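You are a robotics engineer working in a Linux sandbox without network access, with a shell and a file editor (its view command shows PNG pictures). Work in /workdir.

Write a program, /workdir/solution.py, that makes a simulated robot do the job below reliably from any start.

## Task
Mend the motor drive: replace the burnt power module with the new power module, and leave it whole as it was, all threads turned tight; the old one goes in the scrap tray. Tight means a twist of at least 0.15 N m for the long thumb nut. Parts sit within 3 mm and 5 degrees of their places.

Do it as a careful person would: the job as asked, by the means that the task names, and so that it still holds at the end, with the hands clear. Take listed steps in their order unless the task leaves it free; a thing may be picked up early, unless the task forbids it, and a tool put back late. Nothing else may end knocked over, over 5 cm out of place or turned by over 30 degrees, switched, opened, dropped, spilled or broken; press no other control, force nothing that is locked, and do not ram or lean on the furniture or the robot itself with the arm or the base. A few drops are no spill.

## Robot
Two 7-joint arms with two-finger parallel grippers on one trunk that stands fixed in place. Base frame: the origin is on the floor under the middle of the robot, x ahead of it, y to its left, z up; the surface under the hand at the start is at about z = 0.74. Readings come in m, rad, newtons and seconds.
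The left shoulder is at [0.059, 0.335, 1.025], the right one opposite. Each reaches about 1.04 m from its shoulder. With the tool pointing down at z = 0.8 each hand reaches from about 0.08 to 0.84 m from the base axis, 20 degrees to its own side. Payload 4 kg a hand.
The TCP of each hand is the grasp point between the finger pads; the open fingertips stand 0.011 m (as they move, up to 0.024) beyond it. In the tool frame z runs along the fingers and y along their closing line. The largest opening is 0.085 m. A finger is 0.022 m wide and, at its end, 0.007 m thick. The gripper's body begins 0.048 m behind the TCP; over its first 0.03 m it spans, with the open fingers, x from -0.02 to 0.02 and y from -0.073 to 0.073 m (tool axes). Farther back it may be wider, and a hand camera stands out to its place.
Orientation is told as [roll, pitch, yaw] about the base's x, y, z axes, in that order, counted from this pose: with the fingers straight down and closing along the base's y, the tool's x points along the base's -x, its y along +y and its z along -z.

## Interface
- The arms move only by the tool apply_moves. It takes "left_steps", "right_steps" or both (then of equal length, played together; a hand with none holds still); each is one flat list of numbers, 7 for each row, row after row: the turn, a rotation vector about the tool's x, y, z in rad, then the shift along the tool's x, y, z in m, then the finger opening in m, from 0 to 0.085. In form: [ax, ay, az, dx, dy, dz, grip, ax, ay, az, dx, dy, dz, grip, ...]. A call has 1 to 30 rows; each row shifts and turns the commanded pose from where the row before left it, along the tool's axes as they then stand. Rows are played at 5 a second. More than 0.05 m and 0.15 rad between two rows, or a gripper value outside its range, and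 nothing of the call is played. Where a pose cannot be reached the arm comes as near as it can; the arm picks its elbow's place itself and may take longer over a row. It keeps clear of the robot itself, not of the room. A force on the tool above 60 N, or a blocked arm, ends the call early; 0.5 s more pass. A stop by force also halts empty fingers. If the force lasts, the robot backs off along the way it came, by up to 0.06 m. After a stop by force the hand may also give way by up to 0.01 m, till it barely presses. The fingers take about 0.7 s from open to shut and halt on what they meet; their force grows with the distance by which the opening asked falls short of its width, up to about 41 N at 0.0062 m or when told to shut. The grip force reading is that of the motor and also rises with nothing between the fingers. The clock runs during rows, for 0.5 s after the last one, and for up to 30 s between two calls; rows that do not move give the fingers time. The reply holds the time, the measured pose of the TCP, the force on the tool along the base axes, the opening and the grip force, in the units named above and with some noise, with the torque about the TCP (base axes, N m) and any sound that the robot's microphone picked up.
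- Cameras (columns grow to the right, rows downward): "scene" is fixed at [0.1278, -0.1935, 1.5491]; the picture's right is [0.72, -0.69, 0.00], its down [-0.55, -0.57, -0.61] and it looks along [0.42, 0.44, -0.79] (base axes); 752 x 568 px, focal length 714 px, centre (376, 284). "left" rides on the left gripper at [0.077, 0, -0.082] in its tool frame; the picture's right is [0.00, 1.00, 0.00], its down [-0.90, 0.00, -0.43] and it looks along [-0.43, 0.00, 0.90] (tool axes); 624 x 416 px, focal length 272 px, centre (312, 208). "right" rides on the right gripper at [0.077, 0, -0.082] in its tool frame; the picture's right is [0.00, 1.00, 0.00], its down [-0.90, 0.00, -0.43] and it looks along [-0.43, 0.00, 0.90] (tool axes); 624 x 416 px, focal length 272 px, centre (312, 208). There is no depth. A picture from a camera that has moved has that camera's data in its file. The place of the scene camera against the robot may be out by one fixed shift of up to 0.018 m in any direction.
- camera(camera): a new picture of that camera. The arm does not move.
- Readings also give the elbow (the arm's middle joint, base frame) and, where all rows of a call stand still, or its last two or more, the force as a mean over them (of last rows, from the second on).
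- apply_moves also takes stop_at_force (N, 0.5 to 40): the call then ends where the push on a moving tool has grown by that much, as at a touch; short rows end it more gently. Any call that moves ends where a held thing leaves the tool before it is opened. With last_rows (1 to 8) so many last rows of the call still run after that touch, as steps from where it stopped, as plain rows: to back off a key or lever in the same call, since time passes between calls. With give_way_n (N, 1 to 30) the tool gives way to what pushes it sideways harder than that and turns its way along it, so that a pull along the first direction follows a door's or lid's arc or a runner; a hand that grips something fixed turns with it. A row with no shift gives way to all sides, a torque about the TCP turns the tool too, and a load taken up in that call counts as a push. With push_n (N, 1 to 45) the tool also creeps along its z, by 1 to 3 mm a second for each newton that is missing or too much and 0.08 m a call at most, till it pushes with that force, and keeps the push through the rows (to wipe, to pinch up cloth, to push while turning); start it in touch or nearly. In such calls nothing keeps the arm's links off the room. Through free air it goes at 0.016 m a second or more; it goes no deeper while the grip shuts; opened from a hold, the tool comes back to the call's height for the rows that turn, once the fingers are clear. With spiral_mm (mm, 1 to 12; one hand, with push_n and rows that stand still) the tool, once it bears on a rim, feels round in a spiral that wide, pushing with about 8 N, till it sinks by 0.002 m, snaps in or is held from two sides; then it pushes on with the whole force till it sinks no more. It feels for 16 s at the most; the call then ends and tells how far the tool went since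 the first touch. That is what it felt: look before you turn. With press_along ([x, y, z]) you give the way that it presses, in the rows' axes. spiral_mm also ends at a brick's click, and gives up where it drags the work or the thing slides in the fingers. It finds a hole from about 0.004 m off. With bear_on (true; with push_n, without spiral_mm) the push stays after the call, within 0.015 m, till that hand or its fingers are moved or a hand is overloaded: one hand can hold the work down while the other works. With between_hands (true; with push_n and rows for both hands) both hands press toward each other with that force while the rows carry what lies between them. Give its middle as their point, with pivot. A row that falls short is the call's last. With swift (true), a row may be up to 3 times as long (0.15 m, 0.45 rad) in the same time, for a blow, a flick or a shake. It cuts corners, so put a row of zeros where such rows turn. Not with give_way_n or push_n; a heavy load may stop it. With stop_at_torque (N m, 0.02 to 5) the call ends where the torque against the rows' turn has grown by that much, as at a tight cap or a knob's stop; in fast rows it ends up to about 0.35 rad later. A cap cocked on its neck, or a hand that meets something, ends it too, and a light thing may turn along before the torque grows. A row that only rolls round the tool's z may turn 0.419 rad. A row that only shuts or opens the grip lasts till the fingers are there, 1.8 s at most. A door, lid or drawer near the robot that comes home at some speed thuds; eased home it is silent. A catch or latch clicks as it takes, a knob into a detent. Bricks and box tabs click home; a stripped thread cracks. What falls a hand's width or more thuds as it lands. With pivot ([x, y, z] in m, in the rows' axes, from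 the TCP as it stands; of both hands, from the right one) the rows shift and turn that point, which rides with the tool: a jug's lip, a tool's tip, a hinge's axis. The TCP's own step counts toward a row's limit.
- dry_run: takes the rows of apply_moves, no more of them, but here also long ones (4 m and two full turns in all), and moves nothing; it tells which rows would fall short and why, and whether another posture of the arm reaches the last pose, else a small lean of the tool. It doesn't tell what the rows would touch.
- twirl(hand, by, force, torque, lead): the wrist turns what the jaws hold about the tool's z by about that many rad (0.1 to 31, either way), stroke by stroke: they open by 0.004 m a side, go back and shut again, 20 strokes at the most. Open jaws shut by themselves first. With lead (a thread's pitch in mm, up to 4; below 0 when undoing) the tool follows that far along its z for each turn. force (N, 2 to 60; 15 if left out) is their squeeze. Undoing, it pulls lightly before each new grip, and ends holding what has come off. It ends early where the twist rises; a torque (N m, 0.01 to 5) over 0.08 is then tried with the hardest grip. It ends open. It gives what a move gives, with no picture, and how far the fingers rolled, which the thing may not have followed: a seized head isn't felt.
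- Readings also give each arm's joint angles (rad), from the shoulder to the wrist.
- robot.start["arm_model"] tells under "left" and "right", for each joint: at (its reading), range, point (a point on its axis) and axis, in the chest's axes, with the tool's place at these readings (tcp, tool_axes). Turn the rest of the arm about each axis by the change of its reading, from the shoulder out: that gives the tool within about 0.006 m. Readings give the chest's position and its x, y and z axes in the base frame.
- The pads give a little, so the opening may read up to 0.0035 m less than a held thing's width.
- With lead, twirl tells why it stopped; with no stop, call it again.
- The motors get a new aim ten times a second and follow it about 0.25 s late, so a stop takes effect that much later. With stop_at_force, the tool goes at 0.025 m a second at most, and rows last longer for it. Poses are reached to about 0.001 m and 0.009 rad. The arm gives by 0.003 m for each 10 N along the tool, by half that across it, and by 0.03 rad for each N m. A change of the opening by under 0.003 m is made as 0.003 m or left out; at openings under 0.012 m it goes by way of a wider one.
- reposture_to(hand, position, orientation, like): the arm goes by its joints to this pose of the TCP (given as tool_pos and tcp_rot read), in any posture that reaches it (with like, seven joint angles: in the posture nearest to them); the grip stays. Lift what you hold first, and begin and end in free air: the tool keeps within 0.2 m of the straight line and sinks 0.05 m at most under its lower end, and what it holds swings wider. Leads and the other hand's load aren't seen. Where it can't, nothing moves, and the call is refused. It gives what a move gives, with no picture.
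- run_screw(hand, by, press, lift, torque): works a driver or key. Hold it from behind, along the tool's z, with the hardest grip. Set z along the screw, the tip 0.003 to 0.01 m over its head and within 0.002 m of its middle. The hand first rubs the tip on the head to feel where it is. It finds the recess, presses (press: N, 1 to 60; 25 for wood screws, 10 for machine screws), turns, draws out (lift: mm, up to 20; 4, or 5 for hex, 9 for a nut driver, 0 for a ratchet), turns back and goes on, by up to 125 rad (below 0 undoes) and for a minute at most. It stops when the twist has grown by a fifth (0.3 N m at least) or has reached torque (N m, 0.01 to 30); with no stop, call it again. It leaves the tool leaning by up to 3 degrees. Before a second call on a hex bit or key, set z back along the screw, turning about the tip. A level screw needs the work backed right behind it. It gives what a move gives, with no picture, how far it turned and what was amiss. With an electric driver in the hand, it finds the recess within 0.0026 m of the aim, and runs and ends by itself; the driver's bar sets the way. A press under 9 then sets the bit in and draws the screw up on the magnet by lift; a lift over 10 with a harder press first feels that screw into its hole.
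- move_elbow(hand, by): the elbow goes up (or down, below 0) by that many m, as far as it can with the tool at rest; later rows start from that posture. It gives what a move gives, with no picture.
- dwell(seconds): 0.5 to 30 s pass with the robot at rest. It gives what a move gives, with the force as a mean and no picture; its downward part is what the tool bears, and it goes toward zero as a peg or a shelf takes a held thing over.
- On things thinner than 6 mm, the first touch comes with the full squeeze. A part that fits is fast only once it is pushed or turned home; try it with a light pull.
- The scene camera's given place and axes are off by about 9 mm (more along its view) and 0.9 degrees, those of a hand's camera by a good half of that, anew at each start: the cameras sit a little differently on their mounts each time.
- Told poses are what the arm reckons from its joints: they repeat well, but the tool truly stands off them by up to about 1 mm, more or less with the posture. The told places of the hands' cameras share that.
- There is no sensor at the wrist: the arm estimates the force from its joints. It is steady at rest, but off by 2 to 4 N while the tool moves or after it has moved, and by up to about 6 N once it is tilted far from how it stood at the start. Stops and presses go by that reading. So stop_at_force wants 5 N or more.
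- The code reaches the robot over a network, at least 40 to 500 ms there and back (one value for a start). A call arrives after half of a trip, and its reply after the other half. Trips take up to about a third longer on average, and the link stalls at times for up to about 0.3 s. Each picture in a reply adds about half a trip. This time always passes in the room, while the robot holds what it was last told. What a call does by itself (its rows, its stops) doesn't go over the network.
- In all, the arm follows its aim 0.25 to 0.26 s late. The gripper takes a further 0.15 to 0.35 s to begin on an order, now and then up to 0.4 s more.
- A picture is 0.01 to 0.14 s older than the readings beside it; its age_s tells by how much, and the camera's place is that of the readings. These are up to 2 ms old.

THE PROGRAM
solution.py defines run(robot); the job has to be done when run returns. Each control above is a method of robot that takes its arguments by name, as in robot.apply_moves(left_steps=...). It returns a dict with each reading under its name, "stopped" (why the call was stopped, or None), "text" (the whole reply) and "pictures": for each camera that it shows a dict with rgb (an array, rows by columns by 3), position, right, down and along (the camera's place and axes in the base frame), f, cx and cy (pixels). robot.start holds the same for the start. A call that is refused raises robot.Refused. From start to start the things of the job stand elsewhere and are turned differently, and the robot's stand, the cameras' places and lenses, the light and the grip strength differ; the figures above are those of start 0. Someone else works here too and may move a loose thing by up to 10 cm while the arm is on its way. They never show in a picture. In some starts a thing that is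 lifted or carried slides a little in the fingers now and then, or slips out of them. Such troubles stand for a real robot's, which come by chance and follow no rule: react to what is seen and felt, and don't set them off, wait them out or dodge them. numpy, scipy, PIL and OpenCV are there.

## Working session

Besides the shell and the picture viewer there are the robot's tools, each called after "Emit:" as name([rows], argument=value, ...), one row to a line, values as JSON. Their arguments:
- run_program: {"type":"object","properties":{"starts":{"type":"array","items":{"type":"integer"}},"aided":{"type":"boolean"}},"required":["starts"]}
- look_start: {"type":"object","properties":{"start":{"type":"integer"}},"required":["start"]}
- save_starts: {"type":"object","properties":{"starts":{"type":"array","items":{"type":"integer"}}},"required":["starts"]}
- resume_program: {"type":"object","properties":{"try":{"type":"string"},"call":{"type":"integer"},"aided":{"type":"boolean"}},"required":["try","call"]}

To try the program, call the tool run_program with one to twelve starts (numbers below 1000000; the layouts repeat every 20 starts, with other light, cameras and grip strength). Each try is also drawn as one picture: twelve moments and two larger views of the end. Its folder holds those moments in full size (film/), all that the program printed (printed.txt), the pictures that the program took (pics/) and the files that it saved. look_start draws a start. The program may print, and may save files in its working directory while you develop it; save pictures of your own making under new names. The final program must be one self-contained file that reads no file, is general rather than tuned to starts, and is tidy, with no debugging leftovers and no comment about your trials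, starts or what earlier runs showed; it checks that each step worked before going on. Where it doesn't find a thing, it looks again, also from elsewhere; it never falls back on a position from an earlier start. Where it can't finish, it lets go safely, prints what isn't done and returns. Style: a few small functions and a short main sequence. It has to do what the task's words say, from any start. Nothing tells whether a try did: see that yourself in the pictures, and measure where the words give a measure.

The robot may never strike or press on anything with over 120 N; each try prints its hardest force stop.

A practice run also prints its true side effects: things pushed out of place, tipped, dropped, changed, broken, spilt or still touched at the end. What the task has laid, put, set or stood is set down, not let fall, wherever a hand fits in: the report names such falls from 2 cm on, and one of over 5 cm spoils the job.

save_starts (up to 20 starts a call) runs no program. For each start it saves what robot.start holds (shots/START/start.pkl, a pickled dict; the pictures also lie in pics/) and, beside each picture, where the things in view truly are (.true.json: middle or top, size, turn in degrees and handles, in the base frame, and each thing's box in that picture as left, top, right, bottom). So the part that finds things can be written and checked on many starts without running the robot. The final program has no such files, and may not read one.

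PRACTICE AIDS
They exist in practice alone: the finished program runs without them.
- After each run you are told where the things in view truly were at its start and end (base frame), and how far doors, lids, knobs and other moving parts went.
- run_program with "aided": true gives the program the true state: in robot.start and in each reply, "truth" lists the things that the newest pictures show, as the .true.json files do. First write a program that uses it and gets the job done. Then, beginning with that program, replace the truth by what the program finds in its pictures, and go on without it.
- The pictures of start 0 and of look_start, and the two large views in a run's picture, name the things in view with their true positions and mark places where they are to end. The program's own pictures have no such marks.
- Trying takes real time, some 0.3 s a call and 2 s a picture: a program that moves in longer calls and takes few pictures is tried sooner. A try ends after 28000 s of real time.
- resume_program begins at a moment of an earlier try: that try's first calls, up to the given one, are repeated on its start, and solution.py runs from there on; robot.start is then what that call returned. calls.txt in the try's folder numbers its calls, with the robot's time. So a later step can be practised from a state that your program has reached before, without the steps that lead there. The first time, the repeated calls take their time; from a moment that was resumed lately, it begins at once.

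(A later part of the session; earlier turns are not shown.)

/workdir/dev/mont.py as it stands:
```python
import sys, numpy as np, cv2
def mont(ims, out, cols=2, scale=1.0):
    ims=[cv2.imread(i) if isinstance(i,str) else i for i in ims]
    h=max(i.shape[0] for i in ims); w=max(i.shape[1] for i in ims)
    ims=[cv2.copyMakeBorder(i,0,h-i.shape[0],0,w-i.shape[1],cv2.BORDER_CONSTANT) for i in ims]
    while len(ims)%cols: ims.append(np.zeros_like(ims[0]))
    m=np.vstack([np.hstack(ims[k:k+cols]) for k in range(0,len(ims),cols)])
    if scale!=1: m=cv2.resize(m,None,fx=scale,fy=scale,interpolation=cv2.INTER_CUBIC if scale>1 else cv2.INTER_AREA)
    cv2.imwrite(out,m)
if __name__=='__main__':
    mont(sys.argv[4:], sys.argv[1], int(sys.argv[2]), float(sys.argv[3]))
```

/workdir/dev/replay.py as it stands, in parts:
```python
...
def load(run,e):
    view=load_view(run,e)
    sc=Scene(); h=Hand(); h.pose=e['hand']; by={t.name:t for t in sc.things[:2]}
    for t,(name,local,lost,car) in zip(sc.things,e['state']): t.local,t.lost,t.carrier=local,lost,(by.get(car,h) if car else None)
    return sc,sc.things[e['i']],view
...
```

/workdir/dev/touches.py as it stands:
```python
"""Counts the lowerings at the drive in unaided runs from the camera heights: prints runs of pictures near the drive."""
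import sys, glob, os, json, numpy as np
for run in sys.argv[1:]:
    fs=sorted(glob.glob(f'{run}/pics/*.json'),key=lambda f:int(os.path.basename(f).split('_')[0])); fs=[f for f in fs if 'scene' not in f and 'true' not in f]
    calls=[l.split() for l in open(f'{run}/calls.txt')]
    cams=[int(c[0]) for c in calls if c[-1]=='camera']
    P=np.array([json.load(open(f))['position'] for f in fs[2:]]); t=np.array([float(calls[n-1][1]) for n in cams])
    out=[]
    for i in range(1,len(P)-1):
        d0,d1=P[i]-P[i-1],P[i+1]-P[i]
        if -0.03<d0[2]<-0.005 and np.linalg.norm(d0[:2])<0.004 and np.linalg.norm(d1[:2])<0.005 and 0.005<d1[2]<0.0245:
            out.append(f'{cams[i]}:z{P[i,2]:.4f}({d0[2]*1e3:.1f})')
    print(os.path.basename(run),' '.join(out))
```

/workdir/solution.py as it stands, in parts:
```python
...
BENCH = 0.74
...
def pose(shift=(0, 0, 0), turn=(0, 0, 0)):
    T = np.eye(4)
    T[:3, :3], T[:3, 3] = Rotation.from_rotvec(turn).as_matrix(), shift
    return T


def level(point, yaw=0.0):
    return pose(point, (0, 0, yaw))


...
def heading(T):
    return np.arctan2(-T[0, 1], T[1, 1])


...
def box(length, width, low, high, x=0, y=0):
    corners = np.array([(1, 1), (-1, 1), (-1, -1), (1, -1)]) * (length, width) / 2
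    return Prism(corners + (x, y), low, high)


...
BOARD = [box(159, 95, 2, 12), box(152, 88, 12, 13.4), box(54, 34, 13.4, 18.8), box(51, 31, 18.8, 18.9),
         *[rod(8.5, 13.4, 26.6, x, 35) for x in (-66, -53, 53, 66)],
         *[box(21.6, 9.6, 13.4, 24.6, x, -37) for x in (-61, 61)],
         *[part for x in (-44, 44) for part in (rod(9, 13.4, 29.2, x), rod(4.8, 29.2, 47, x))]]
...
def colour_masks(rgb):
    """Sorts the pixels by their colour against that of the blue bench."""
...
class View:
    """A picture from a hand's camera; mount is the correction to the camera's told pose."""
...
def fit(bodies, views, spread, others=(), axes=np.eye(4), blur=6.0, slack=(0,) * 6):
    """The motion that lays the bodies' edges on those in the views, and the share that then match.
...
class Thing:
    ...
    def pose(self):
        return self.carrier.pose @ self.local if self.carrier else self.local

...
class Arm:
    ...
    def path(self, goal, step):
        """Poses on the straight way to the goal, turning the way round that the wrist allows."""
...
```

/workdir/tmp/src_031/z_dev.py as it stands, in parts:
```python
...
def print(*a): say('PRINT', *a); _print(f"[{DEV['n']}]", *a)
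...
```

Emit:
run_program(starts=[172,173,174,175,176,177,178,179,180,181,182,183], aided=false)

```text
start 172: the program ran to its end; ended at 1422 s after 432 calls; force stops 0; side effects: none; picture: runs/031_start172/film.png
truly, at the start (base frame, m): motor drive base middle [0.501, 0.121, 0.764], turned -103.0 degrees; new power module middle [0.56, -0.036, 0.749], turned -76.0 degrees; module cooler middle [0.501, 0.121, 0.788], turned -103.0 degrees; long thumb nut middle [0.511, 0.164, 0.796], turned -103.0 degrees; long thumb nut middle [0.491, 0.079, 0.796], turned -103.0 degrees; burnt power module middle [0.501, 0.121, 0.764], turned -103.0 degrees; scrap top [0.699, 0.251, 0.744], turned -69.0 degrees; yellow patch lead middle [0.563, -0.312, 0.743]; radio module middle [0.631, 0.475, 0.749], turned -90.0 degrees; scrap tray middle [0.699, 0.251, 0.754], turned -69.0 degrees; yellow patch plug middle [0.672, -0.288, 0.746], turned -90.0 degrees; four-pole plug middle [0.626, 0.535, 0.751], turned -90.0 degrees; clip-in fan middle [0.701, 0.465, 0.749], turned -90.0 degrees
truly, at the end (base frame, m): motor drive base middle [0.498, 0.123, 0.764], turned -103.0 degrees; module cooler middle [0.498, 0.123, 0.787], turned -103.0 degrees; long thumb nut middle [0.508, 0.166, 0.796], turned 13.0 degrees; long thumb nut middle [0.488, 0.08, 0.796], turned -77.0 degrees; burnt power module middle [0.698, 0.252, 0.753], turned -69.0 degrees; scrap top [0.699, 0.251, 0.744], turned -69.0 degrees; red patch lead middle [0.563, -0.416, 0.743]; four-pole plug middle [0.626, 0.535, 0.751], turned -90.0 degrees; radio module middle [0.631, 0.475, 0.749], turned -90.0 degrees; yellow patch lead middle [0.563, -0.312, 0.743]; three-pole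 plug middle [0.691, 0.535, 0.751], turned -90.0 degrees; clip-in fan middle [0.701, 0.465, 0.749], turned -90.0 degrees; node chassis middle [0.65, 0.66, 0.761], turned -90.0 degrees; yellow patch plug middle [0.672, -0.288, 0.746], turned -90.0 degrees; stub antenna middle [0.746, 0.557, 0.772], turned 90.0 degrees; brass thumb nut middle [0.745, 0.595, 0.755], turned 90.0 degrees
Trying again: the new power module is not where it was.

start 173: the program ran to its end; ended at 1447 s after 592 calls; force stops 0; side effects: none; picture: runs/031_start173/film.png
truly, at the start (base frame, m): motor drive base middle [0.539, -0.026, 0.764], turned -88.0 degrees; new power module middle [0.457, -0.189, 0.749], turned -89.0 degrees; module cooler middle [0.539, -0.026, 0.788], turned -88.0 degrees; long thumb nut middle [0.537, 0.018, 0.796], turned -88.0 degrees; long thumb nut middle [0.54, -0.07, 0.796], turned -88.0 degrees; burnt power module middle [0.539, -0.026, 0.764], turned -88.0 degrees; scrap top [0.356, 0.033, 0.744], turned 97.0 degrees; yellow patch plug middle [0.523, -0.388, 0.746], turned -90.0 degrees; scrap tray middle [0.356, 0.033, 0.754], turned 97.0 degrees; yellow patch lead middle [0.414, -0.412, 0.743]; yellow patch plug middle [0.523, -0.436, 0.746], turned -90.0 degrees; red patch plug middle [0.523, -0.492, 0.746], turned -90.0 degrees; red patch lead middle [0.414, -0.516, 0.743]; red patch plug middle [0.523, -0.54, 0.746], turned -90.0 degrees; radio module middle [0.48, 0.375, 0.749], turned -90.0 degrees; clip-in fan middle [0.55, 0.365, 0.749], turned -90.0 degrees
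truly, at the end (base frame, m): motor drive base middle [0.533, -0.025, 0.764], turned -91.0 degrees; new power module middle [0.533, -0.025, 0.764], turned -91.0 degrees; module cooler middle [0.534, -0.024, 0.787], turned -91.0 degrees; long thumb nut middle [0.534, 0.019, 0.796], turned -170.0 degrees; long thumb nut middle [0.532, -0.069, 0.796], turned 22.0 degrees; burnt power module middle [0.357, 0.034, 0.753], turned -173.0 degrees; scrap top [0.356, 0.033, 0.744], turned 97.0 degrees; red patch lead middle [0.414, -0.516, 0.743]; yellow patch lead middle [0.414, -0.412, 0.743]; red patch plug middle [0.523, -0.492, 0.746], turned -90.0 degrees; yellow patch plug middle [0.523, -0.436, 0.746], turned -90.0 degrees; red patch plug middle [0.523, -0.54, 0.746], turned -90.0 degrees; yellow patch plug middle [0.523, -0.388, 0.746], turned -90.0 degrees; green patch plug middle [0.523, -0.594, 0.746], turned -90.0 degrees; clip-in fan middle [0.55, 0.365, 0.749], turned -90.0 degrees
Trying again: the cooler slipped out of the fingers.

start 174: the program ran to its end; ended at 1316 s after 409 calls; force stops 0; side effects: none; picture: runs/031_start174/film.png
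truly, at the start (base frame, m): motor drive base middle [0.49, 0.097, 0.764], turned -57.0 degrees; new power module middle [0.595, -0.154, 0.749], turned -85.0 degrees; module cooler middle [0.49, 0.097, 0.788], turned -57.0 degrees; long thumb nut middle [0.466, 0.134, 0.796], turned -57.0 degrees; long thumb nut middle [0.514, 0.06, 0.796], turned -57.0 degrees; burnt power module middle [0.49, 0.097, 0.764], turned -57.0 degrees; scrap top [0.724, 0.208, 0.744], turned -79.0 degrees; radio module middle [0.631, 0.425, 0.749], turned -90.0 degrees; four-pole plug middle [0.626, 0.485, 0.751], turned -90.0 degrees; clip-in fan middle [0.701, 0.415, 0.749], turned -90.0 degrees; three-pole plug middle [0.691, 0.485, 0.751], turned -90.0 degrees; scrap tray middle [0.724, 0.208, 0.754], turned -79.0 degrees; brass thumb nut middle [0.745, 0.545, 0.755], turned 90.0 degrees; yellow patch lead middle [0.563, -0.362, 0.743]; node chassis middle [0.65, 0.61, 0.761], turned -90.0 degrees
truly, at the end (base frame, m): motor drive base middle [0.491, 0.096, 0.764], turned -58.0 degrees; burnt power module middle [0.724, 0.207, 0.753], turned 101.0 degrees; scrap top [0.724, 0.208, 0.744], turned -79.0 degrees; red patch lead middle [0.563, -0.466, 0.743]; yellow patch lead middle [0.563, -0.362, 0.743]; yellow patch plug middle [0.672, -0.338, 0.746], turned -90.0 degrees

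start 175: the program ran to its end; ended at 1438 s after 504 calls; force stops 0; side effects: none; picture: runs/031_start175/film.png
truly, at the start (base frame, m): motor drive base middle [0.662, 0.056, 0.764], turned -119.0 degrees; new power module middle [0.584, -0.067, 0.749], turned -98.0 degrees; module cooler middle [0.662, 0.056, 0.788], turned -119.0 degrees; long thumb nut middle [0.684, 0.094, 0.796], turned -119.0 degrees; long thumb nut middle [0.641, 0.017, 0.796], turned -119.0 degrees; burnt power module middle [0.662, 0.056, 0.764], turned -119.0 degrees; scrap top [0.539, 0.284, 0.744], turned -80.0 degrees; scrap tray middle [0.539, 0.284, 0.754], turned -80.0 degrees; yellow patch plug middle [0.623, -0.288, 0.746], turned -90.0 degrees; yellow patch lead middle [0.513, -0.312, 0.743]; yellow patch plug middle [0.623, -0.336, 0.746], turned -90.0 degrees; radio module middle [0.58, 0.475, 0.749], turned -90.0 degrees; red patch plug middle [0.623, -0.392, 0.746], turned -90.0 degrees; clip-in fan middle [0.65, 0.465, 0.749], turned -90.0 degrees; four-pole plug middle [0.575, 0.535, 0.751], turned -90.0 degrees; red patch lead middle [0.514, -0.416, 0.743]
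truly, at the end (base frame, m): motor drive base middle [0.662, 0.056, 0.764], turned -119.0 degrees; module cooler middle [0.662, 0.055, 0.787], turned -119.0 degrees; long thumb nut middle [0.684, 0.094, 0.796], turned -141.0 degrees; long thumb nut middle [0.64, 0.017, 0.796], turned -9.0 degrees; red patch lead middle [0.514, -0.416, 0.743]; radio module middle [0.58, 0.475, 0.749], turned -90.0 degrees; four-pole plug middle [0.575, 0.535, 0.751], turned -90.0 degrees; yellow patch lead middle [0.513, -0.312, 0.743]; red patch plug middle [0.623, -0.44, 0.746], turned -90.0 degrees; red patch plug middle [0.623, -0.392, 0.746], turned -90.0 degrees; clip-in fan middle [0.65, 0.465, 0.749], turned -90.0 degrees; scrap tray middle [0.539, 0.284, 0.754], turned -80.0 degrees; yellow patch plug middle [0.623, -0.336, 0.746], turned -90.0 degrees; node chassis middle [0.6, 0.66, 0.761], turned -90.0 degrees; stub antenna middle [0.695, 0.557, 0.772], turned 90.0 degrees; yellow patch plug middle [0.623, -0.288, 0.746], turned -90.0 degrees
Trying again: the new power module is not where it was.

start 176: the program ran to its end; ended at 1508 s after 585 calls; force stops 0; side effects: none; picture: runs/031_start176/film.png
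truly, at the start (base frame, m): motor drive base middle [0.46, -0.097, 0.764], turned -59.0 degrees; new power module middle [0.547, -0.293, 0.749], turned -85.0 degrees; module cooler middle [0.46, -0.097, 0.788], turned -59.0 degrees; long thumb nut middle [0.438, -0.059, 0.796], turned -59.0 degrees; long thumb nut middle [0.483, -0.135, 0.796], turned -59.0 degrees; burnt power module middle [0.46, -0.097, 0.764], turned -59.0 degrees; scrap top [0.483, 0.1, 0.744], turned -95.0 degrees; yellow patch plug middle [0.573, -0.438, 0.746], turned -90.0 degrees; yellow patch lead middle [0.464, -0.462, 0.743]; yellow patch plug middle [0.573, -0.486, 0.746], turned -90.0 degrees; scrap tray middle [0.483, 0.1, 0.754], turned -95.0 degrees; red patch plug middle [0.573, -0.542, 0.746], turned -90.0 degrees; red patch lead middle [0.464, -0.566, 0.743]; red patch plug middle [0.573, -0.59, 0.746], turned -90.0 degrees; radio module middle [0.53, 0.325, 0.749], turned -90.0 degrees; green patch plug middle [0.573, -0.644, 0.746], turned -90.0 degrees
truly, at the end (base frame, m): motor drive base middle [0.458, -0.098, 0.764], turned -60.0 degrees; new power module middle [0.458, -0.098, 0.764], turned -60.0 degrees; module cooler middle [0.459, -0.098, 0.787], turned -60.0 degrees; long thumb nut middle [0.436, -0.06, 0.796], turned -56.0 degrees; long thumb nut middle [0.48, -0.136, 0.796], turned -109.0 degrees; burnt power module middle [0.482, 0.1, 0.753], turned -5.0 degrees; scrap top [0.483, 0.1, 0.744], turned -95.0 degrees; yellow patch lead middle [0.464, -0.462, 0.743]; red patch lead middle [0.464, -0.566, 0.743]; node chassis middle [0.55, 0.51, 0.761], turned -90.0 degrees; yellow patch plug middle [0.573, -0.486, 0.746], turned -90.0 degrees; yellow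 patch plug middle [0.573, -0.438, 0.746], turned -90.0 degrees; red patch plug middle [0.573, -0.542, 0.746], turned -90.0 degrees; red patch plug middle [0.573, -0.59, 0.746], turned -90.0 degrees; computer board middle [0.54, 0.675, 0.771], turned -90.0 degrees; board rest middle [0.54, 0.68, 0.751], turned -90.0 degrees

start 177: the program ran to its end; ended at 1388 s after 403 calls; force stops 0; side effects: none; picture: runs/031_start177/film.png
truly, at the start (base frame, m): motor drive base middle [0.458, 0.035, 0.764], turned -115.0 degrees; new power module middle [0.518, -0.112, 0.749], turned -57.0 degrees; module cooler middle [0.458, 0.035, 0.788], turned -115.0 degrees; long thumb nut middle [0.477, 0.075, 0.796], turned -115.0 degrees; long thumb nut middle [0.44, -0.005, 0.796], turned -115.0 degrees; burnt power module middle [0.458, 0.035, 0.764], turned -115.0 degrees; scrap top [0.559, 0.248, 0.744], turned -66.0 degrees; scrap tray middle [0.559, 0.248, 0.754], turned -66.0 degrees; radio module middle [0.581, 0.425, 0.749], turned -90.0 degrees; four-pole plug middle [0.576, 0.485, 0.751], turned -90.0 degrees; clip-in fan middle [0.651, 0.415, 0.749], turned -90.0 degrees; three-pole plug middle [0.641, 0.485, 0.751], turned -90.0 degrees; brass thumb nut middle [0.695, 0.545, 0.755], turned 90.0 degrees; yellow patch lead middle [0.513, -0.362, 0.743]; yellow patch plug middle [0.622, -0.338, 0.746], turned -90.0 degrees; node chassis middle [0.6, 0.61, 0.761], turned -90.0 degrees
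truly, at the end (base frame, m): motor drive base middle [0.457, 0.035, 0.764], turned -115.0 degrees; new power module middle [0.457, 0.036, 0.764], turned -115.0 degrees; module cooler middle [0.457, 0.036, 0.787], turned -115.0 degrees; long thumb nut middle [0.475, 0.075, 0.796], turned -86.0 degrees; long thumb nut middle [0.438, -0.004, 0.796], turned -81.0 degrees; burnt power module middle [0.558, 0.248, 0.753], turned 24.0 degrees; scrap top [0.559, 0.248, 0.744], turned -66.0 degrees; red patch lead middle [0.513, -0.466, 0.743]; four-pole plug middle [0.576, 0.485, 0.751], turned -90.0 degrees; yellow patch lead middle [0.513, -0.362, 0.743]; radio module middle [0.581, 0.425, 0.749], turned -90.0 degrees; red patch plug middle [0.622, -0.442, 0.746], turned -90.0 degrees; three-pole plug middle [0.641, 0.485, 0.751], turned -90.0 degrees; yellow patch plug middle [0.622, -0.386, 0.746], turned -90.0 degrees; node chassis middle [0.6, 0.61, 0.761], turned -90.0 degrees; clip-in fan middle [0.651, 0.415, 0.749], turned -90.0 degrees

start 178: the program ran to its end; ended at 1483 s after 487 calls; force stops 0; side effects: none; picture: runs/031_start178/film.png
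truly, at the start (base frame, m): motor drive base middle [0.586, -0.013, 0.764], turned -154.0 degrees; new power module middle [0.399, -0.155, 0.749], turned -100.0 degrees; module cooler middle [0.586, -0.012, 0.788], turned -154.0 degrees; long thumb nut middle [0.626, 0.007, 0.796], turned -154.0 degrees; long thumb nut middle [0.547, -0.032, 0.796], turned -154.0 degrees; burnt power module middle [0.586, -0.013, 0.764], turned -154.0 degrees; scrap top [0.576, 0.16, 0.744], turned -96.0 degrees; scrap tray middle [0.576, 0.16, 0.754], turned -96.0 degrees; yellow patch plug middle [0.573, -0.338, 0.746], turned -90.0 degrees; yellow patch lead middle [0.464, -0.362, 0.743]; yellow patch plug middle [0.573, -0.386, 0.746], turned -90.0 degrees; radio module middle [0.53, 0.425, 0.749], turned -90.0 degrees; clip-in fan middle [0.6, 0.415, 0.749], turned -90.0 degrees; red patch plug middle [0.573, -0.442, 0.746], turned -90.0 degrees; red patch lead middle [0.464, -0.466, 0.743]; four-pole plug middle [0.525, 0.485, 0.751], turned -90.0 degrees
truly, at the end (base frame, m): motor drive base middle [0.586, -0.012, 0.764], turned -154.0 degrees; new power module middle [0.585, -0.012, 0.764], turned -154.0 degrees; module cooler middle [0.586, -0.012, 0.787], turned -154.0 degrees; long thumb nut middle [0.625, 0.007, 0.796], turned -128.0 degrees; long thumb nut middle [0.546, -0.031, 0.796], turned -37.0 degrees; burnt power module middle [0.574, 0.16, 0.753], turned 174.0 degrees; scrap top [0.576, 0.16, 0.744], turned -96.0 degrees; red patch lead middle [0.464, -0.466, 0.743]; four-pole plug middle [0.525, 0.485, 0.751], turned -90.0 degrees; radio module middle [0.53, 0.425, 0.749], turned -90.0 degrees; yellow patch lead middle [0.464, -0.362, 0.743];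 red patch plug middle [0.573, -0.49, 0.746], turned -90.0 degrees; red patch plug middle [0.573, -0.442, 0.746], turned -90.0 degrees; green patch plug middle [0.573, -0.544, 0.746], turned -90.0 degrees; yellow patch plug middle [0.573, -0.386, 0.746], turned -90.0 degrees; clip-in fan middle [0.6, 0.415, 0.749], turned -90.0 degrees

start 179: the program ran to its end; ended at 1219 s after 366 calls; force stops 0; side effects: none; picture: runs/031_start179/film.png
truly, at the start (base frame, m): motor drive base middle [0.353, -0.021, 0.764], turned -114.0 degrees; new power module middle [0.336, -0.197, 0.749], turned -103.0 degrees; module cooler middle [0.353, -0.021, 0.788], turned -114.0 degrees; long thumb nut middle [0.371, 0.019, 0.796], turned -114.0 degrees; long thumb nut middle [0.336, -0.061, 0.796], turned -114.0 degrees; scrap top [0.591, 0.028, 0.744], turned -100.0 degrees; scrap tray middle [0.591, 0.028, 0.754], turned -100.0 degrees; clip-in fan middle [0.55, 0.365, 0.749], turned -90.0 degrees; yellow patch plug middle [0.523, -0.388, 0.746], turned -90.0 degrees; motor drive leaflet middle [0.834, 0.053, 0.873], turned -79.0 degrees; radio module middle [0.48, 0.375, 0.749], turned -90.0 degrees; yellow patch lead middle [0.414, -0.412, 0.743]; yellow patch plug middle [0.523, -0.436, 0.746], turned -90.0 degrees; three-pole plug middle [0.54, 0.435, 0.751], turned -90.0 degrees; four-pole plug middle [0.475, 0.435, 0.751], turned -90.0 degrees; red patch plug middle [0.523, -0.492, 0.746], turned -90.0 degrees
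truly, at the end (base frame, m): motor drive base middle [0.352, -0.02, 0.764], turned -113.0 degrees; new power module middle [0.352, -0.02, 0.764], turned -112.0 degrees; module cooler middle [0.352, -0.02, 0.788], turned -113.0 degrees; long thumb nut middle [0.369, 0.021, 0.796], turned 13.0 degrees; long thumb nut middle [0.335, -0.061, 0.796], turned -65.0 degrees; burnt power module middle [0.591, 0.028, 0.753], turned -100.0 degrees; four-pole plug middle [0.475, 0.435, 0.751], turned -90.0 degrees; red patch lead middle [0.414, -0.516, 0.743]; yellow patch lead middle [0.414, -0.412, 0.743]; red patch plug middle [0.523, -0.492, 0.746], turned -90.0 degrees; yellow patch plug middle [0.523, -0.436, 0.746], turned -90.0 degrees; red patch plug middle [0.523, -0.54, 0.746], turned -90.0 degrees; radio module middle [0.48, 0.375, 0.749], turned -90.0 degrees; node chassis middle [0.5, 0.56, 0.761], turned -90.0 degrees; three-pole plug middle [0.54, 0.435, 0.751], turned -90.0 degrees; yellow patch plug middle [0.523, -0.388, 0.746], turned -90.0 degrees

start 180: the program ran to its end; ended at 1284 s after 389 calls; force stops 0; side effects: none; picture: runs/031_start180/film.png
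truly, at the start (base frame, m): motor drive base middle [0.484, 0.062, 0.764], turned -72.0 degrees; new power module middle [0.51, -0.106, 0.749], turned -88.0 degrees; module cooler middle [0.484, 0.062, 0.788], turned -72.0 degrees; long thumb nut middle [0.47, 0.104, 0.796], turned -72.0 degrees; long thumb nut middle [0.497, 0.02, 0.796], turned -72.0 degrees; burnt power module middle [0.484, 0.062, 0.764], turned -72.0 degrees; scrap top [0.484, 0.276, 0.744], turned -66.0 degrees; scrap tray middle [0.484, 0.276, 0.754], turned -66.0 degrees; radio module middle [0.58, 0.475, 0.749], turned -90.0 degrees; clip-in fan middle [0.65, 0.465, 0.749], turned -90.0 degrees; four-pole plug middle [0.575, 0.535, 0.751], turned -90.0 degrees; yellow patch lead middle [0.513, -0.312, 0.743]; three-pole plug middle [0.64, 0.535, 0.751], turned -90.0 degrees; yellow patch plug middle [0.623, -0.288, 0.746], turned -90.0 degrees; yellow patch plug middle [0.623, -0.336, 0.746], turned -90.0 degrees; stub antenna middle [0.695, 0.557, 0.772], turned 90.0 degrees
truly, at the end (base frame, m): motor drive base middle [0.483, 0.062, 0.764], turned -72.0 degrees; module cooler middle [0.483, 0.061, 0.788], turned -72.0 degrees; long thumb nut middle [0.469, 0.104, 0.796], turned -34.0 degrees; long thumb nut middle [0.497, 0.02, 0.796], turned -15.0 degrees; burnt power module middle [0.485, 0.276, 0.753], turned 24.0 degrees; scrap top [0.484, 0.276, 0.744], turned -66.0 degrees; red patch lead middle [0.514, -0.416, 0.743]; yellow patch lead middle [0.513, -0.312, 0.743]; red patch plug middle [0.623, -0.44, 0.746], turned -90.0 degrees; scrap tray middle [0.484, 0.276, 0.754], turned -66.0 degrees; red patch plug middle [0.623, -0.392, 0.746], turned -90.0 degrees; yellow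 patch plug middle [0.623, -0.336, 0.746], turned -90.0 degrees; yellow patch plug middle [0.623, -0.288, 0.746], turned -90.0 degrees

start 181: the program ran to its end; ended at 1441 s after 449 calls; force stops 0; side effects: none; picture: runs/031_start181/film.png
truly, at the start (base frame, m): motor drive base middle [0.643, -0.081, 0.764], turned -142.0 degrees; new power module middle [0.498, -0.183, 0.749], turned -85.0 degrees; module cooler middle [0.643, -0.081, 0.788], turned -142.0 degrees; long thumb nut middle [0.677, -0.054, 0.796], turned -142.0 degrees; long thumb nut middle [0.608, -0.109, 0.796], turned -142.0 degrees; burnt power module middle [0.643, -0.081, 0.764], turned -142.0 degrees; scrap top [0.383, 0.062, 0.744], turned 166.0 degrees; scrap tray middle [0.383, 0.062, 0.754], turned 166.0 degrees; yellow patch lead middle [0.464, -0.412, 0.743]; yellow patch plug middle [0.573, -0.388, 0.746], turned -90.0 degrees; clip-in fan middle [0.6, 0.365, 0.749], turned -90.0 degrees; radio module middle [0.53, 0.375, 0.749], turned -90.0 degrees; yellow patch plug middle [0.573, -0.436, 0.746], turned -90.0 degrees; red patch plug middle [0.573, -0.492, 0.746], turned -90.0 degrees; motor drive leaflet middle [0.857, -0.042, 0.873], turned -93.0 degrees; red patch lead middle [0.464, -0.516, 0.743]
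truly, at the end (base frame, m): motor drive base middle [0.642, -0.081, 0.764], turned -142.0 degrees; new power module middle [0.642, -0.081, 0.764], turned -142.0 degrees; module cooler middle [0.643, -0.08, 0.787], turned -142.0 degrees; long thumb nut middle [0.608, -0.108, 0.796], turned -105.0 degrees; burnt power module middle [0.382, 0.062, 0.753], turned -104.0 degrees; scrap top [0.383, 0.062, 0.744], turned 166.0 degrees; red patch lead middle [0.464, -0.516, 0.743]; yellow patch lead middle [0.464, -0.412, 0.743]; four-pole plug middle [0.525, 0.435, 0.751], turned -90.0 degrees; radio module middle [0.53, 0.375, 0.749], turned -90.0 degrees; red patch plug middle [0.573, -0.492, 0.746], turned -90.0 degrees; yellow patch plug middle [0.573, -0.436, 0.746], turned -90.0 degrees; node chassis middle [0.55, 0.56, 0.761], turned -90.0 degrees; red patch plug middle [0.573, -0.54, 0.746], turned -90.0 degrees; three-pole plug middle [0.59, 0.435, 0.751], turned -90.0 degrees; yellow patch plug middle [0.573, -0.388, 0.746], turned -90.0 degrees
Trying again: the cooler slipped out of the fingers.
Trying again: the cooler slipped out of the fingers.

start 182: the program ran to its end; ended at 1542 s after 518 calls; force stops 0; side effects: none; picture: runs/031_start182/film.png
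truly, at the start (base frame, m): motor drive base middle [0.492, 0.054, 0.764], turned -99.0 degrees; new power module middle [0.477, -0.08, 0.749], turned -78.0 degrees; module cooler middle [0.492, 0.054, 0.788], turned -99.0 degrees; long thumb nut middle [0.499, 0.097, 0.796], turned -99.0 degrees; long thumb nut middle [0.485, 0.011, 0.796], turned -99.0 degrees; burnt power module middle [0.492, 0.054, 0.764], turned -99.0 degrees; scrap top [0.465, 0.264, 0.744], turned -102.0 degrees; scrap tray middle [0.465, 0.264, 0.754], turned -102.0 degrees; yellow patch plug middle [0.523, -0.288, 0.746], turned -90.0 degrees; yellow patch plug middle [0.523, -0.336, 0.746], turned -90.0 degrees; yellow patch lead middle [0.413, -0.312, 0.743]; radio module middle [0.48, 0.475, 0.749], turned -90.0 degrees; clip-in fan middle [0.55, 0.465, 0.749], turned -90.0 degrees; motor drive leaflet middle [0.795, 0.045, 0.873], turned -86.0 degrees; red patch plug middle [0.523, -0.392, 0.746], turned -90.0 degrees; four-pole plug middle [0.475, 0.535, 0.751], turned -90.0 degrees
truly, at the end (base frame, m): motor drive base middle [0.491, 0.054, 0.764], turned -100.0 degrees; module cooler middle [0.492, 0.055, 0.787], turned -100.0 degrees; long thumb nut middle [0.499, 0.098, 0.796], turned -94.0 degrees; long thumb nut middle [0.484, 0.011, 0.796], turned -91.0 degrees; burnt power module middle [0.465, 0.264, 0.753], turned -11.0 degrees; scrap top [0.465, 0.264, 0.744], turned -102.0 degrees; radio module middle [0.48, 0.475, 0.749], turned -90.0 degrees; four-pole plug middle [0.475, 0.535, 0.751], turned -90.0 degrees; red patch lead middle [0.414, -0.416, 0.743]; green patch plug middle [0.523, -0.494, 0.746], turned -90.0 degrees; red patch plug middle [0.523, -0.44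, 0.746], turned -90.0 degrees; three-pole plug middle [0.54, 0.535, 0.751], turned -90.0 degrees; clip-in fan middle [0.55, 0.465, 0.749], turned -90.0 degrees; red patch plug middle [0.523, -0.392, 0.746], turned -90.0 degrees; stub antenna middle [0.595, 0.557, 0.772], turned 90.0 degrees; yellow patch lead middle [0.413, -0.312, 0.743]

start 183: the program ran to its end; ended at 1391 s after 584 calls; force stops 0; side effects: none; picture: runs/031_start183/film.png
truly, at the start (base frame, m): motor drive base middle [0.478, 0.075, 0.764], turned -62.0 degrees; new power module middle [0.449, -0.055, 0.749], turned -78.0 degrees; module cooler middle [0.478, 0.075, 0.788], turned -62.0 degrees; long thumb nut middle [0.457, 0.113, 0.796], turned -62.0 degrees; long thumb nut middle [0.499, 0.036, 0.796], turned -62.0 degrees; burnt power module middle [0.478, 0.075, 0.764], turned -62.0 degrees; scrap top [0.602, 0.302, 0.744], turned -112.0 degrees; yellow patch lead middle [0.513, -0.262, 0.743]; yellow patch plug middle [0.622, -0.238, 0.746], turned -90.0 degrees; scrap tray middle [0.602, 0.302, 0.754], turned -112.0 degrees; yellow patch plug middle [0.622, -0.286, 0.746], turned -90.0 degrees; red patch lead middle [0.513, -0.366, 0.743]; red patch plug middle [0.622, -0.342, 0.746], turned -90.0 degrees; radio module middle [0.581, 0.525, 0.749], turned -90.0 degrees; red patch plug middle [0.622, -0.39, 0.746], turned -90.0 degrees
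truly, at the end (base frame, m): motor drive base middle [0.478, 0.075, 0.764], turned -62.0 degrees; new power module middle [0.478, 0.075, 0.764], turned -62.0 degrees; module cooler middle [0.478, 0.075, 0.787], turned -62.0 degrees; long thumb nut middle [0.458, 0.114, 0.796], turned -25.0 degrees; long thumb nut middle [0.499, 0.036, 0.796], turned -46.0 degrees; burnt power module middle [0.601, 0.303, 0.753], turned -22.0 degrees; scrap top [0.602, 0.302, 0.744], turned -112.0 degrees; red patch lead middle [0.513, -0.366, 0.743]; green patch plug middle [0.623, -0.444, 0.746], turned -90.0 degrees; red patch plug middle [0.622, -0.39, 0.746], turned -90.0 degrees; red patch plug middle [0.622, -0.342, 0.746], turned -90.0 degrees; yellow patch lead middle [0.513, -0.262, 0.743]; scrap tray middle [0.602, 0.302, 0.754], turned -112.0 degrees; yellow patch plug middle [0.622, -0.286, 0.746], turned -90.0 degrees; yellow patch plug middle [0.622, -0.238, 0.746], turned -90.0 degrees
```

```bash
cd /workdir && export OMP_NUM_THREADS=1 && python - <<'E'
import glob, cv2, sys, os, numpy as np
sys.path[:0]=['dev','.']
from mont import mont
from solution import colour_masks
A,B,C=[],[],[]
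for s in range(172,184):
    p=sorted((f for f in glob.glob(f'runs/031_start{s}/pics/*.png') if 'scene' not in f),key=lambda f:int(os.path.basename(f).split('_')[0]))
    ims=[cv2.imread(f) for f in p]; st=[]
    for im in ims:
        m=colour_masks(np.float32(im[::2,::2,::-1])); c=(slice(55,150),slice(115,197))
        st.append((m['blue'][c].sum(),m['green'].sum(),m['red'][40:170,70:240].sum(),m['brown'][c].sum()))
    st=np.array(st)
    def tile(i,box=(20,330,110,520)):
        im=ims[i][box[0]:box[1],box[2]:box[3]].copy(); cv2.putText(im,f'{s} {os.path.basename(p[i])}',(5,20),0,0.6,(0,255,255),2); return im
    blue=np.flatnonzero((st[:,0]>0.45*np.sort(st[:,0])[-3])&(st[:,1]>1500)); k=blue[-1]
    A.append(tile(-1)); B.append(tile(k))
    tray=np.flatnonzero(st[:k,2]>0.55*st[:k,2].max()); C.append(tile(tray[-1]))
mont(A,'tmp/ends031.png',4,1.0); mont(B,'tmp/mod031.png',4,1.0); mont(C,'tmp/tray031.png',4,0.8)
E
python dev/touches.py runs/031_*; md5sum solution.py runs/031_start172/solution.py
```

```text
031_start172 244:z0.9140(-7.3)
031_start173 
031_start174 
031_start175 
031_start176 
031_start177 
031_start178 
031_start179 
031_start180 
031_start181 
031_start182 
031_start183 
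fbedfe7e36d6488ac5c65688dee87180  solution.py
fbedfe7e36d6488ac5c65688dee87180  runs/031_start172/solution.py
```

View /workdir/tmp/ends031.png

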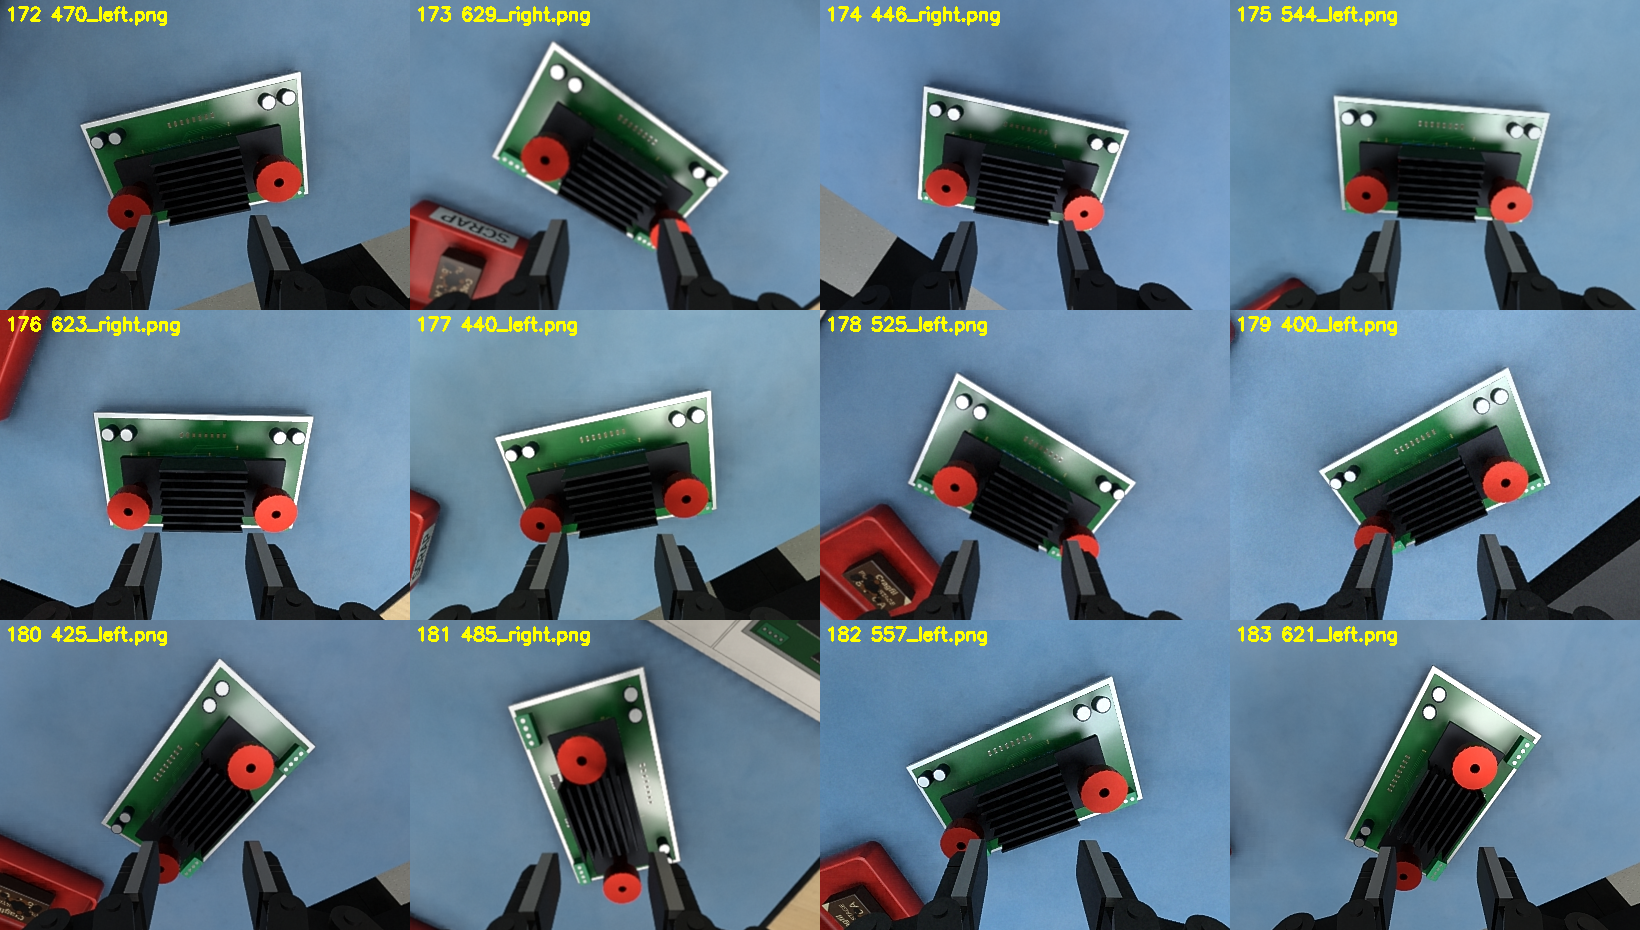

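View /workdir/tmp/mod031.png

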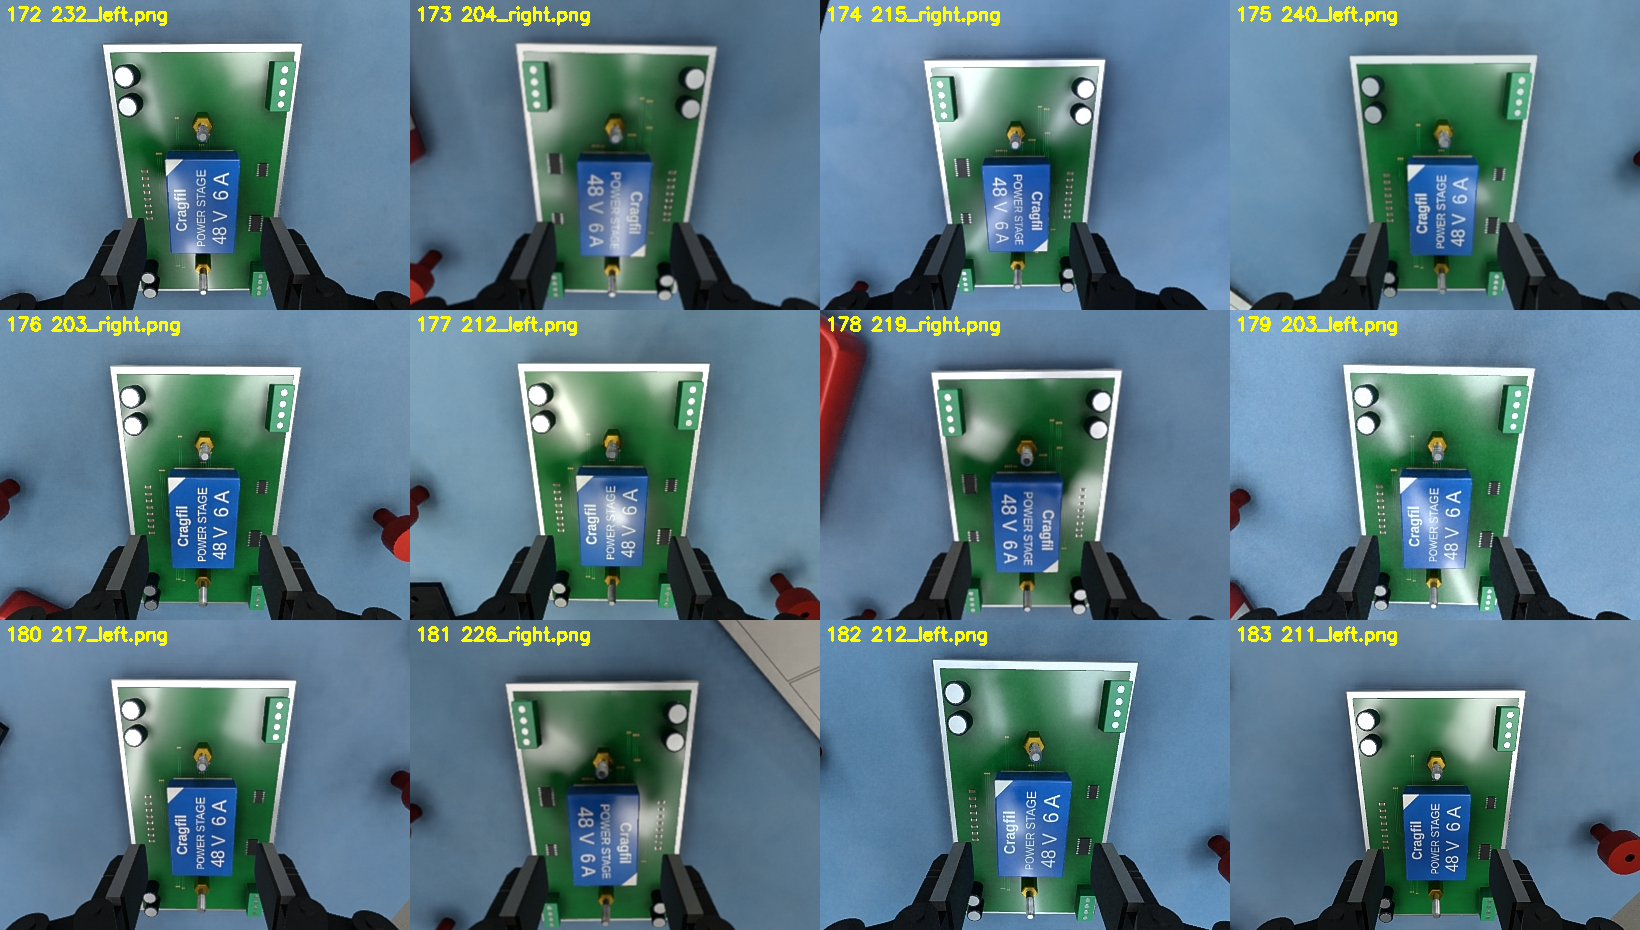

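View /workdir/tmp/tray031.png

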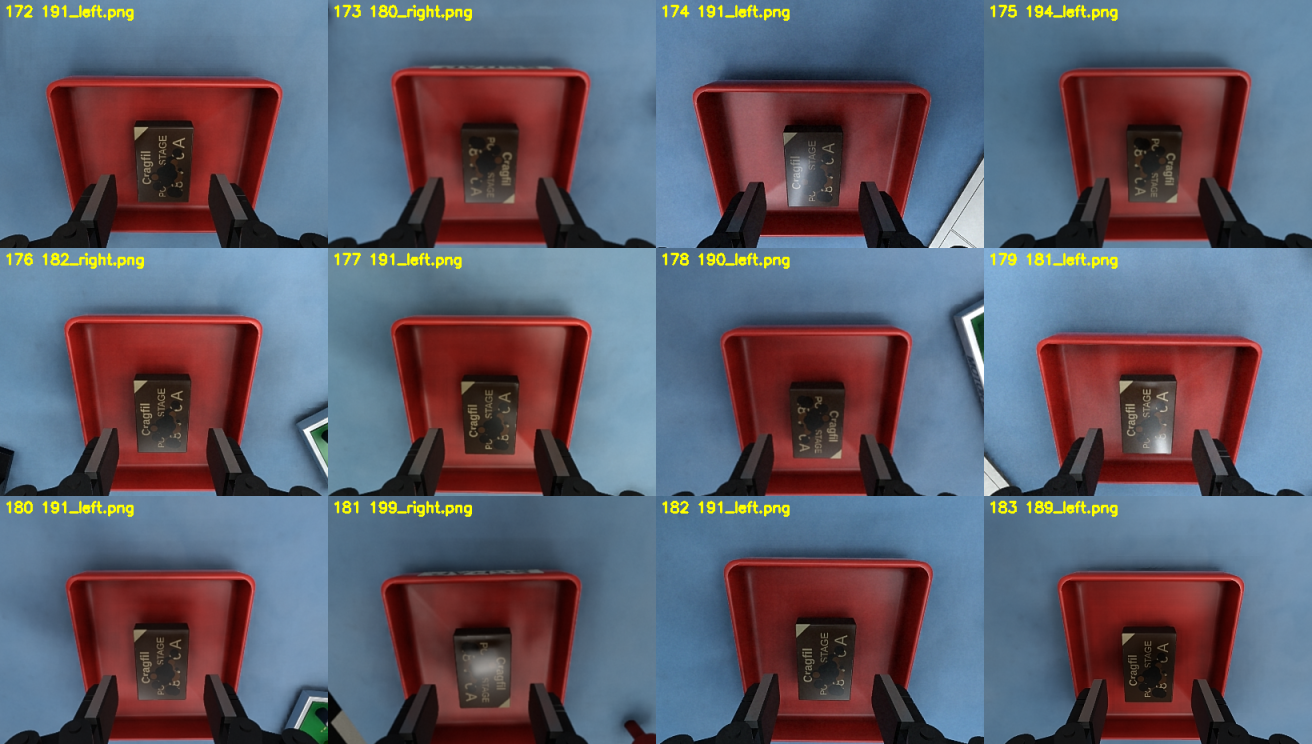

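```bash
cd /workdir && export OMP_NUM_THREADS=1 && python - <<'E'
import itertools,glob,os,json,sys,cv2,numpy as np
sys.path.insert(0,'.')
print('lengths of unbroken apply_moves runs >= 10 after the last twirl pair (a full 20-step stroke gives >= 31)')
for s in range(172,184):
    c=[l.split()[-1] for l in open(f'runs/031_start{s}/calls.txt')]
    g=[(k,len(list(v))) for k,v in itertools.groupby(c)]
    out=[(f'{n}' if k=='apply_moves' else 'T') for k,n in g if k=='twirl' or k=='apply_moves' and n>=10]
    print(s,' '.join(out))
from solution import *
run='031_start173'
fs=sorted((f for f in glob.glob(f'runs/{run}/pics/*.png') if 'scene' not in f),key=lambda f:int(os.path.basename(f).split('_')[0]))
calls=[l.split() for l in open(f'runs/{run}/calls.txt')]; cams=[int(c[0]) for c in calls if c[-1]=='camera']
T=level((0.539,-0.026,BENCH),np.radians(-88)); last=None; out=[]
for n,f in zip(cams,fs[2:]):
    j=json.load(open(f[:-4]+'.json')); j['rgb']=cv2.imread(f)[...,::-1]
    if n<40 or 'right' not in f or norm(np.array(j['position'][:2])-T[:2,3])>0.125: continue
    v=View(j,([box(1,1,0,1)],pose((0,0,2))),np.eye(4)); m,sup=fit([(BOARD,T)],[v],(0.005,0.005,0.003,0,0,0.05),blur=8)
    if sup>0.25:
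        T=m@T; T[2,3]=BENCH; r=(round(T[0,3]*1e3),round(T[1,3]*1e3),round(np.degrees(heading(T)),1))
        if last is None or abs(r[2]-last[2])>0.7 or abs(r[0]-last[0])+abs(r[1]-last[1])>3: out.append(f'{n}:{r}'); last=r
print(' '.join(out)); print([int(c[0]) for c in calls if c[-1]=='twirl'])
E
```

```text
lengths of unbroken apply_moves runs >= 10 after the last twirl pair (a full 20-step stroke gives >= 31)
172 T T T T T T T T T T T T 33 34 21
173 T T T T T T T T T T T T 34 35 35 35 34 25 35 27
174 T T T T T T T T T T T T 34 33 23
175 T T T T T T T T T T T T 35 35 26 28 24
176 T T T T T T T T T T T T 35 28 35 35 35 35 22 28
177 T T T T T T T T T T T T 32 32 20
178 T T T T T T T T T T T T 35 21 34 35 22
179 T T T T T T T T T T T T 21 20 18
180 T T T T T T T T T T T T 28 26 18
181 T T T T T T T T T T T T 35 23 31 23
182 T T T T T T T T T T T T 35 27 35 35 20 28
183 T T T T T T T T T T T T 35 35 35 26 35 27 35 20
61:(539, -23, np.float64(-88.0)) 68:(536, -26, np.float64(-88.1)) 88:(539, -23, np.float64(-87.5)) 95:(536, -26, np.float64(-87.8)) 115:(538, -23, np.float64(-87.9)) 214:(540, -25, np.float64(-88.1)) 221:(538, -23, np.float64(-88.1)) 228:(536, -27, np.float64(-88.0)) 249:(541, -25, np.float64(-87.8)) 265:(538, -22, np.float64(-87.8)) 272:(537, -27, np.float64(-87.8)) 283:(538, -23, np.float64(-88.0)) 481:(534, -21, np.float64(-91.2)) 587:(536, -24, np.float64(-91.3))
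[67, 70, 73, 94, 97, 100, 227, 230, 233, 271, 274, 277]
```

```bash
cd /workdir && md5sum solution.py tmp/solution_031.py && wc -l solution.py && python3 -c "import ast;ast.parse(open('solution.py').read());print('parses')" && grep -nE "open\(|pickle|truth|imwrite|\.save\(|np\.load" solution.py | head
```

```text
fbedfe7e36d6488ac5c65688dee87180  solution.py
fbedfe7e36d6488ac5c65688dee87180  tmp/solution_031.py
1179 solution.py
parses
```

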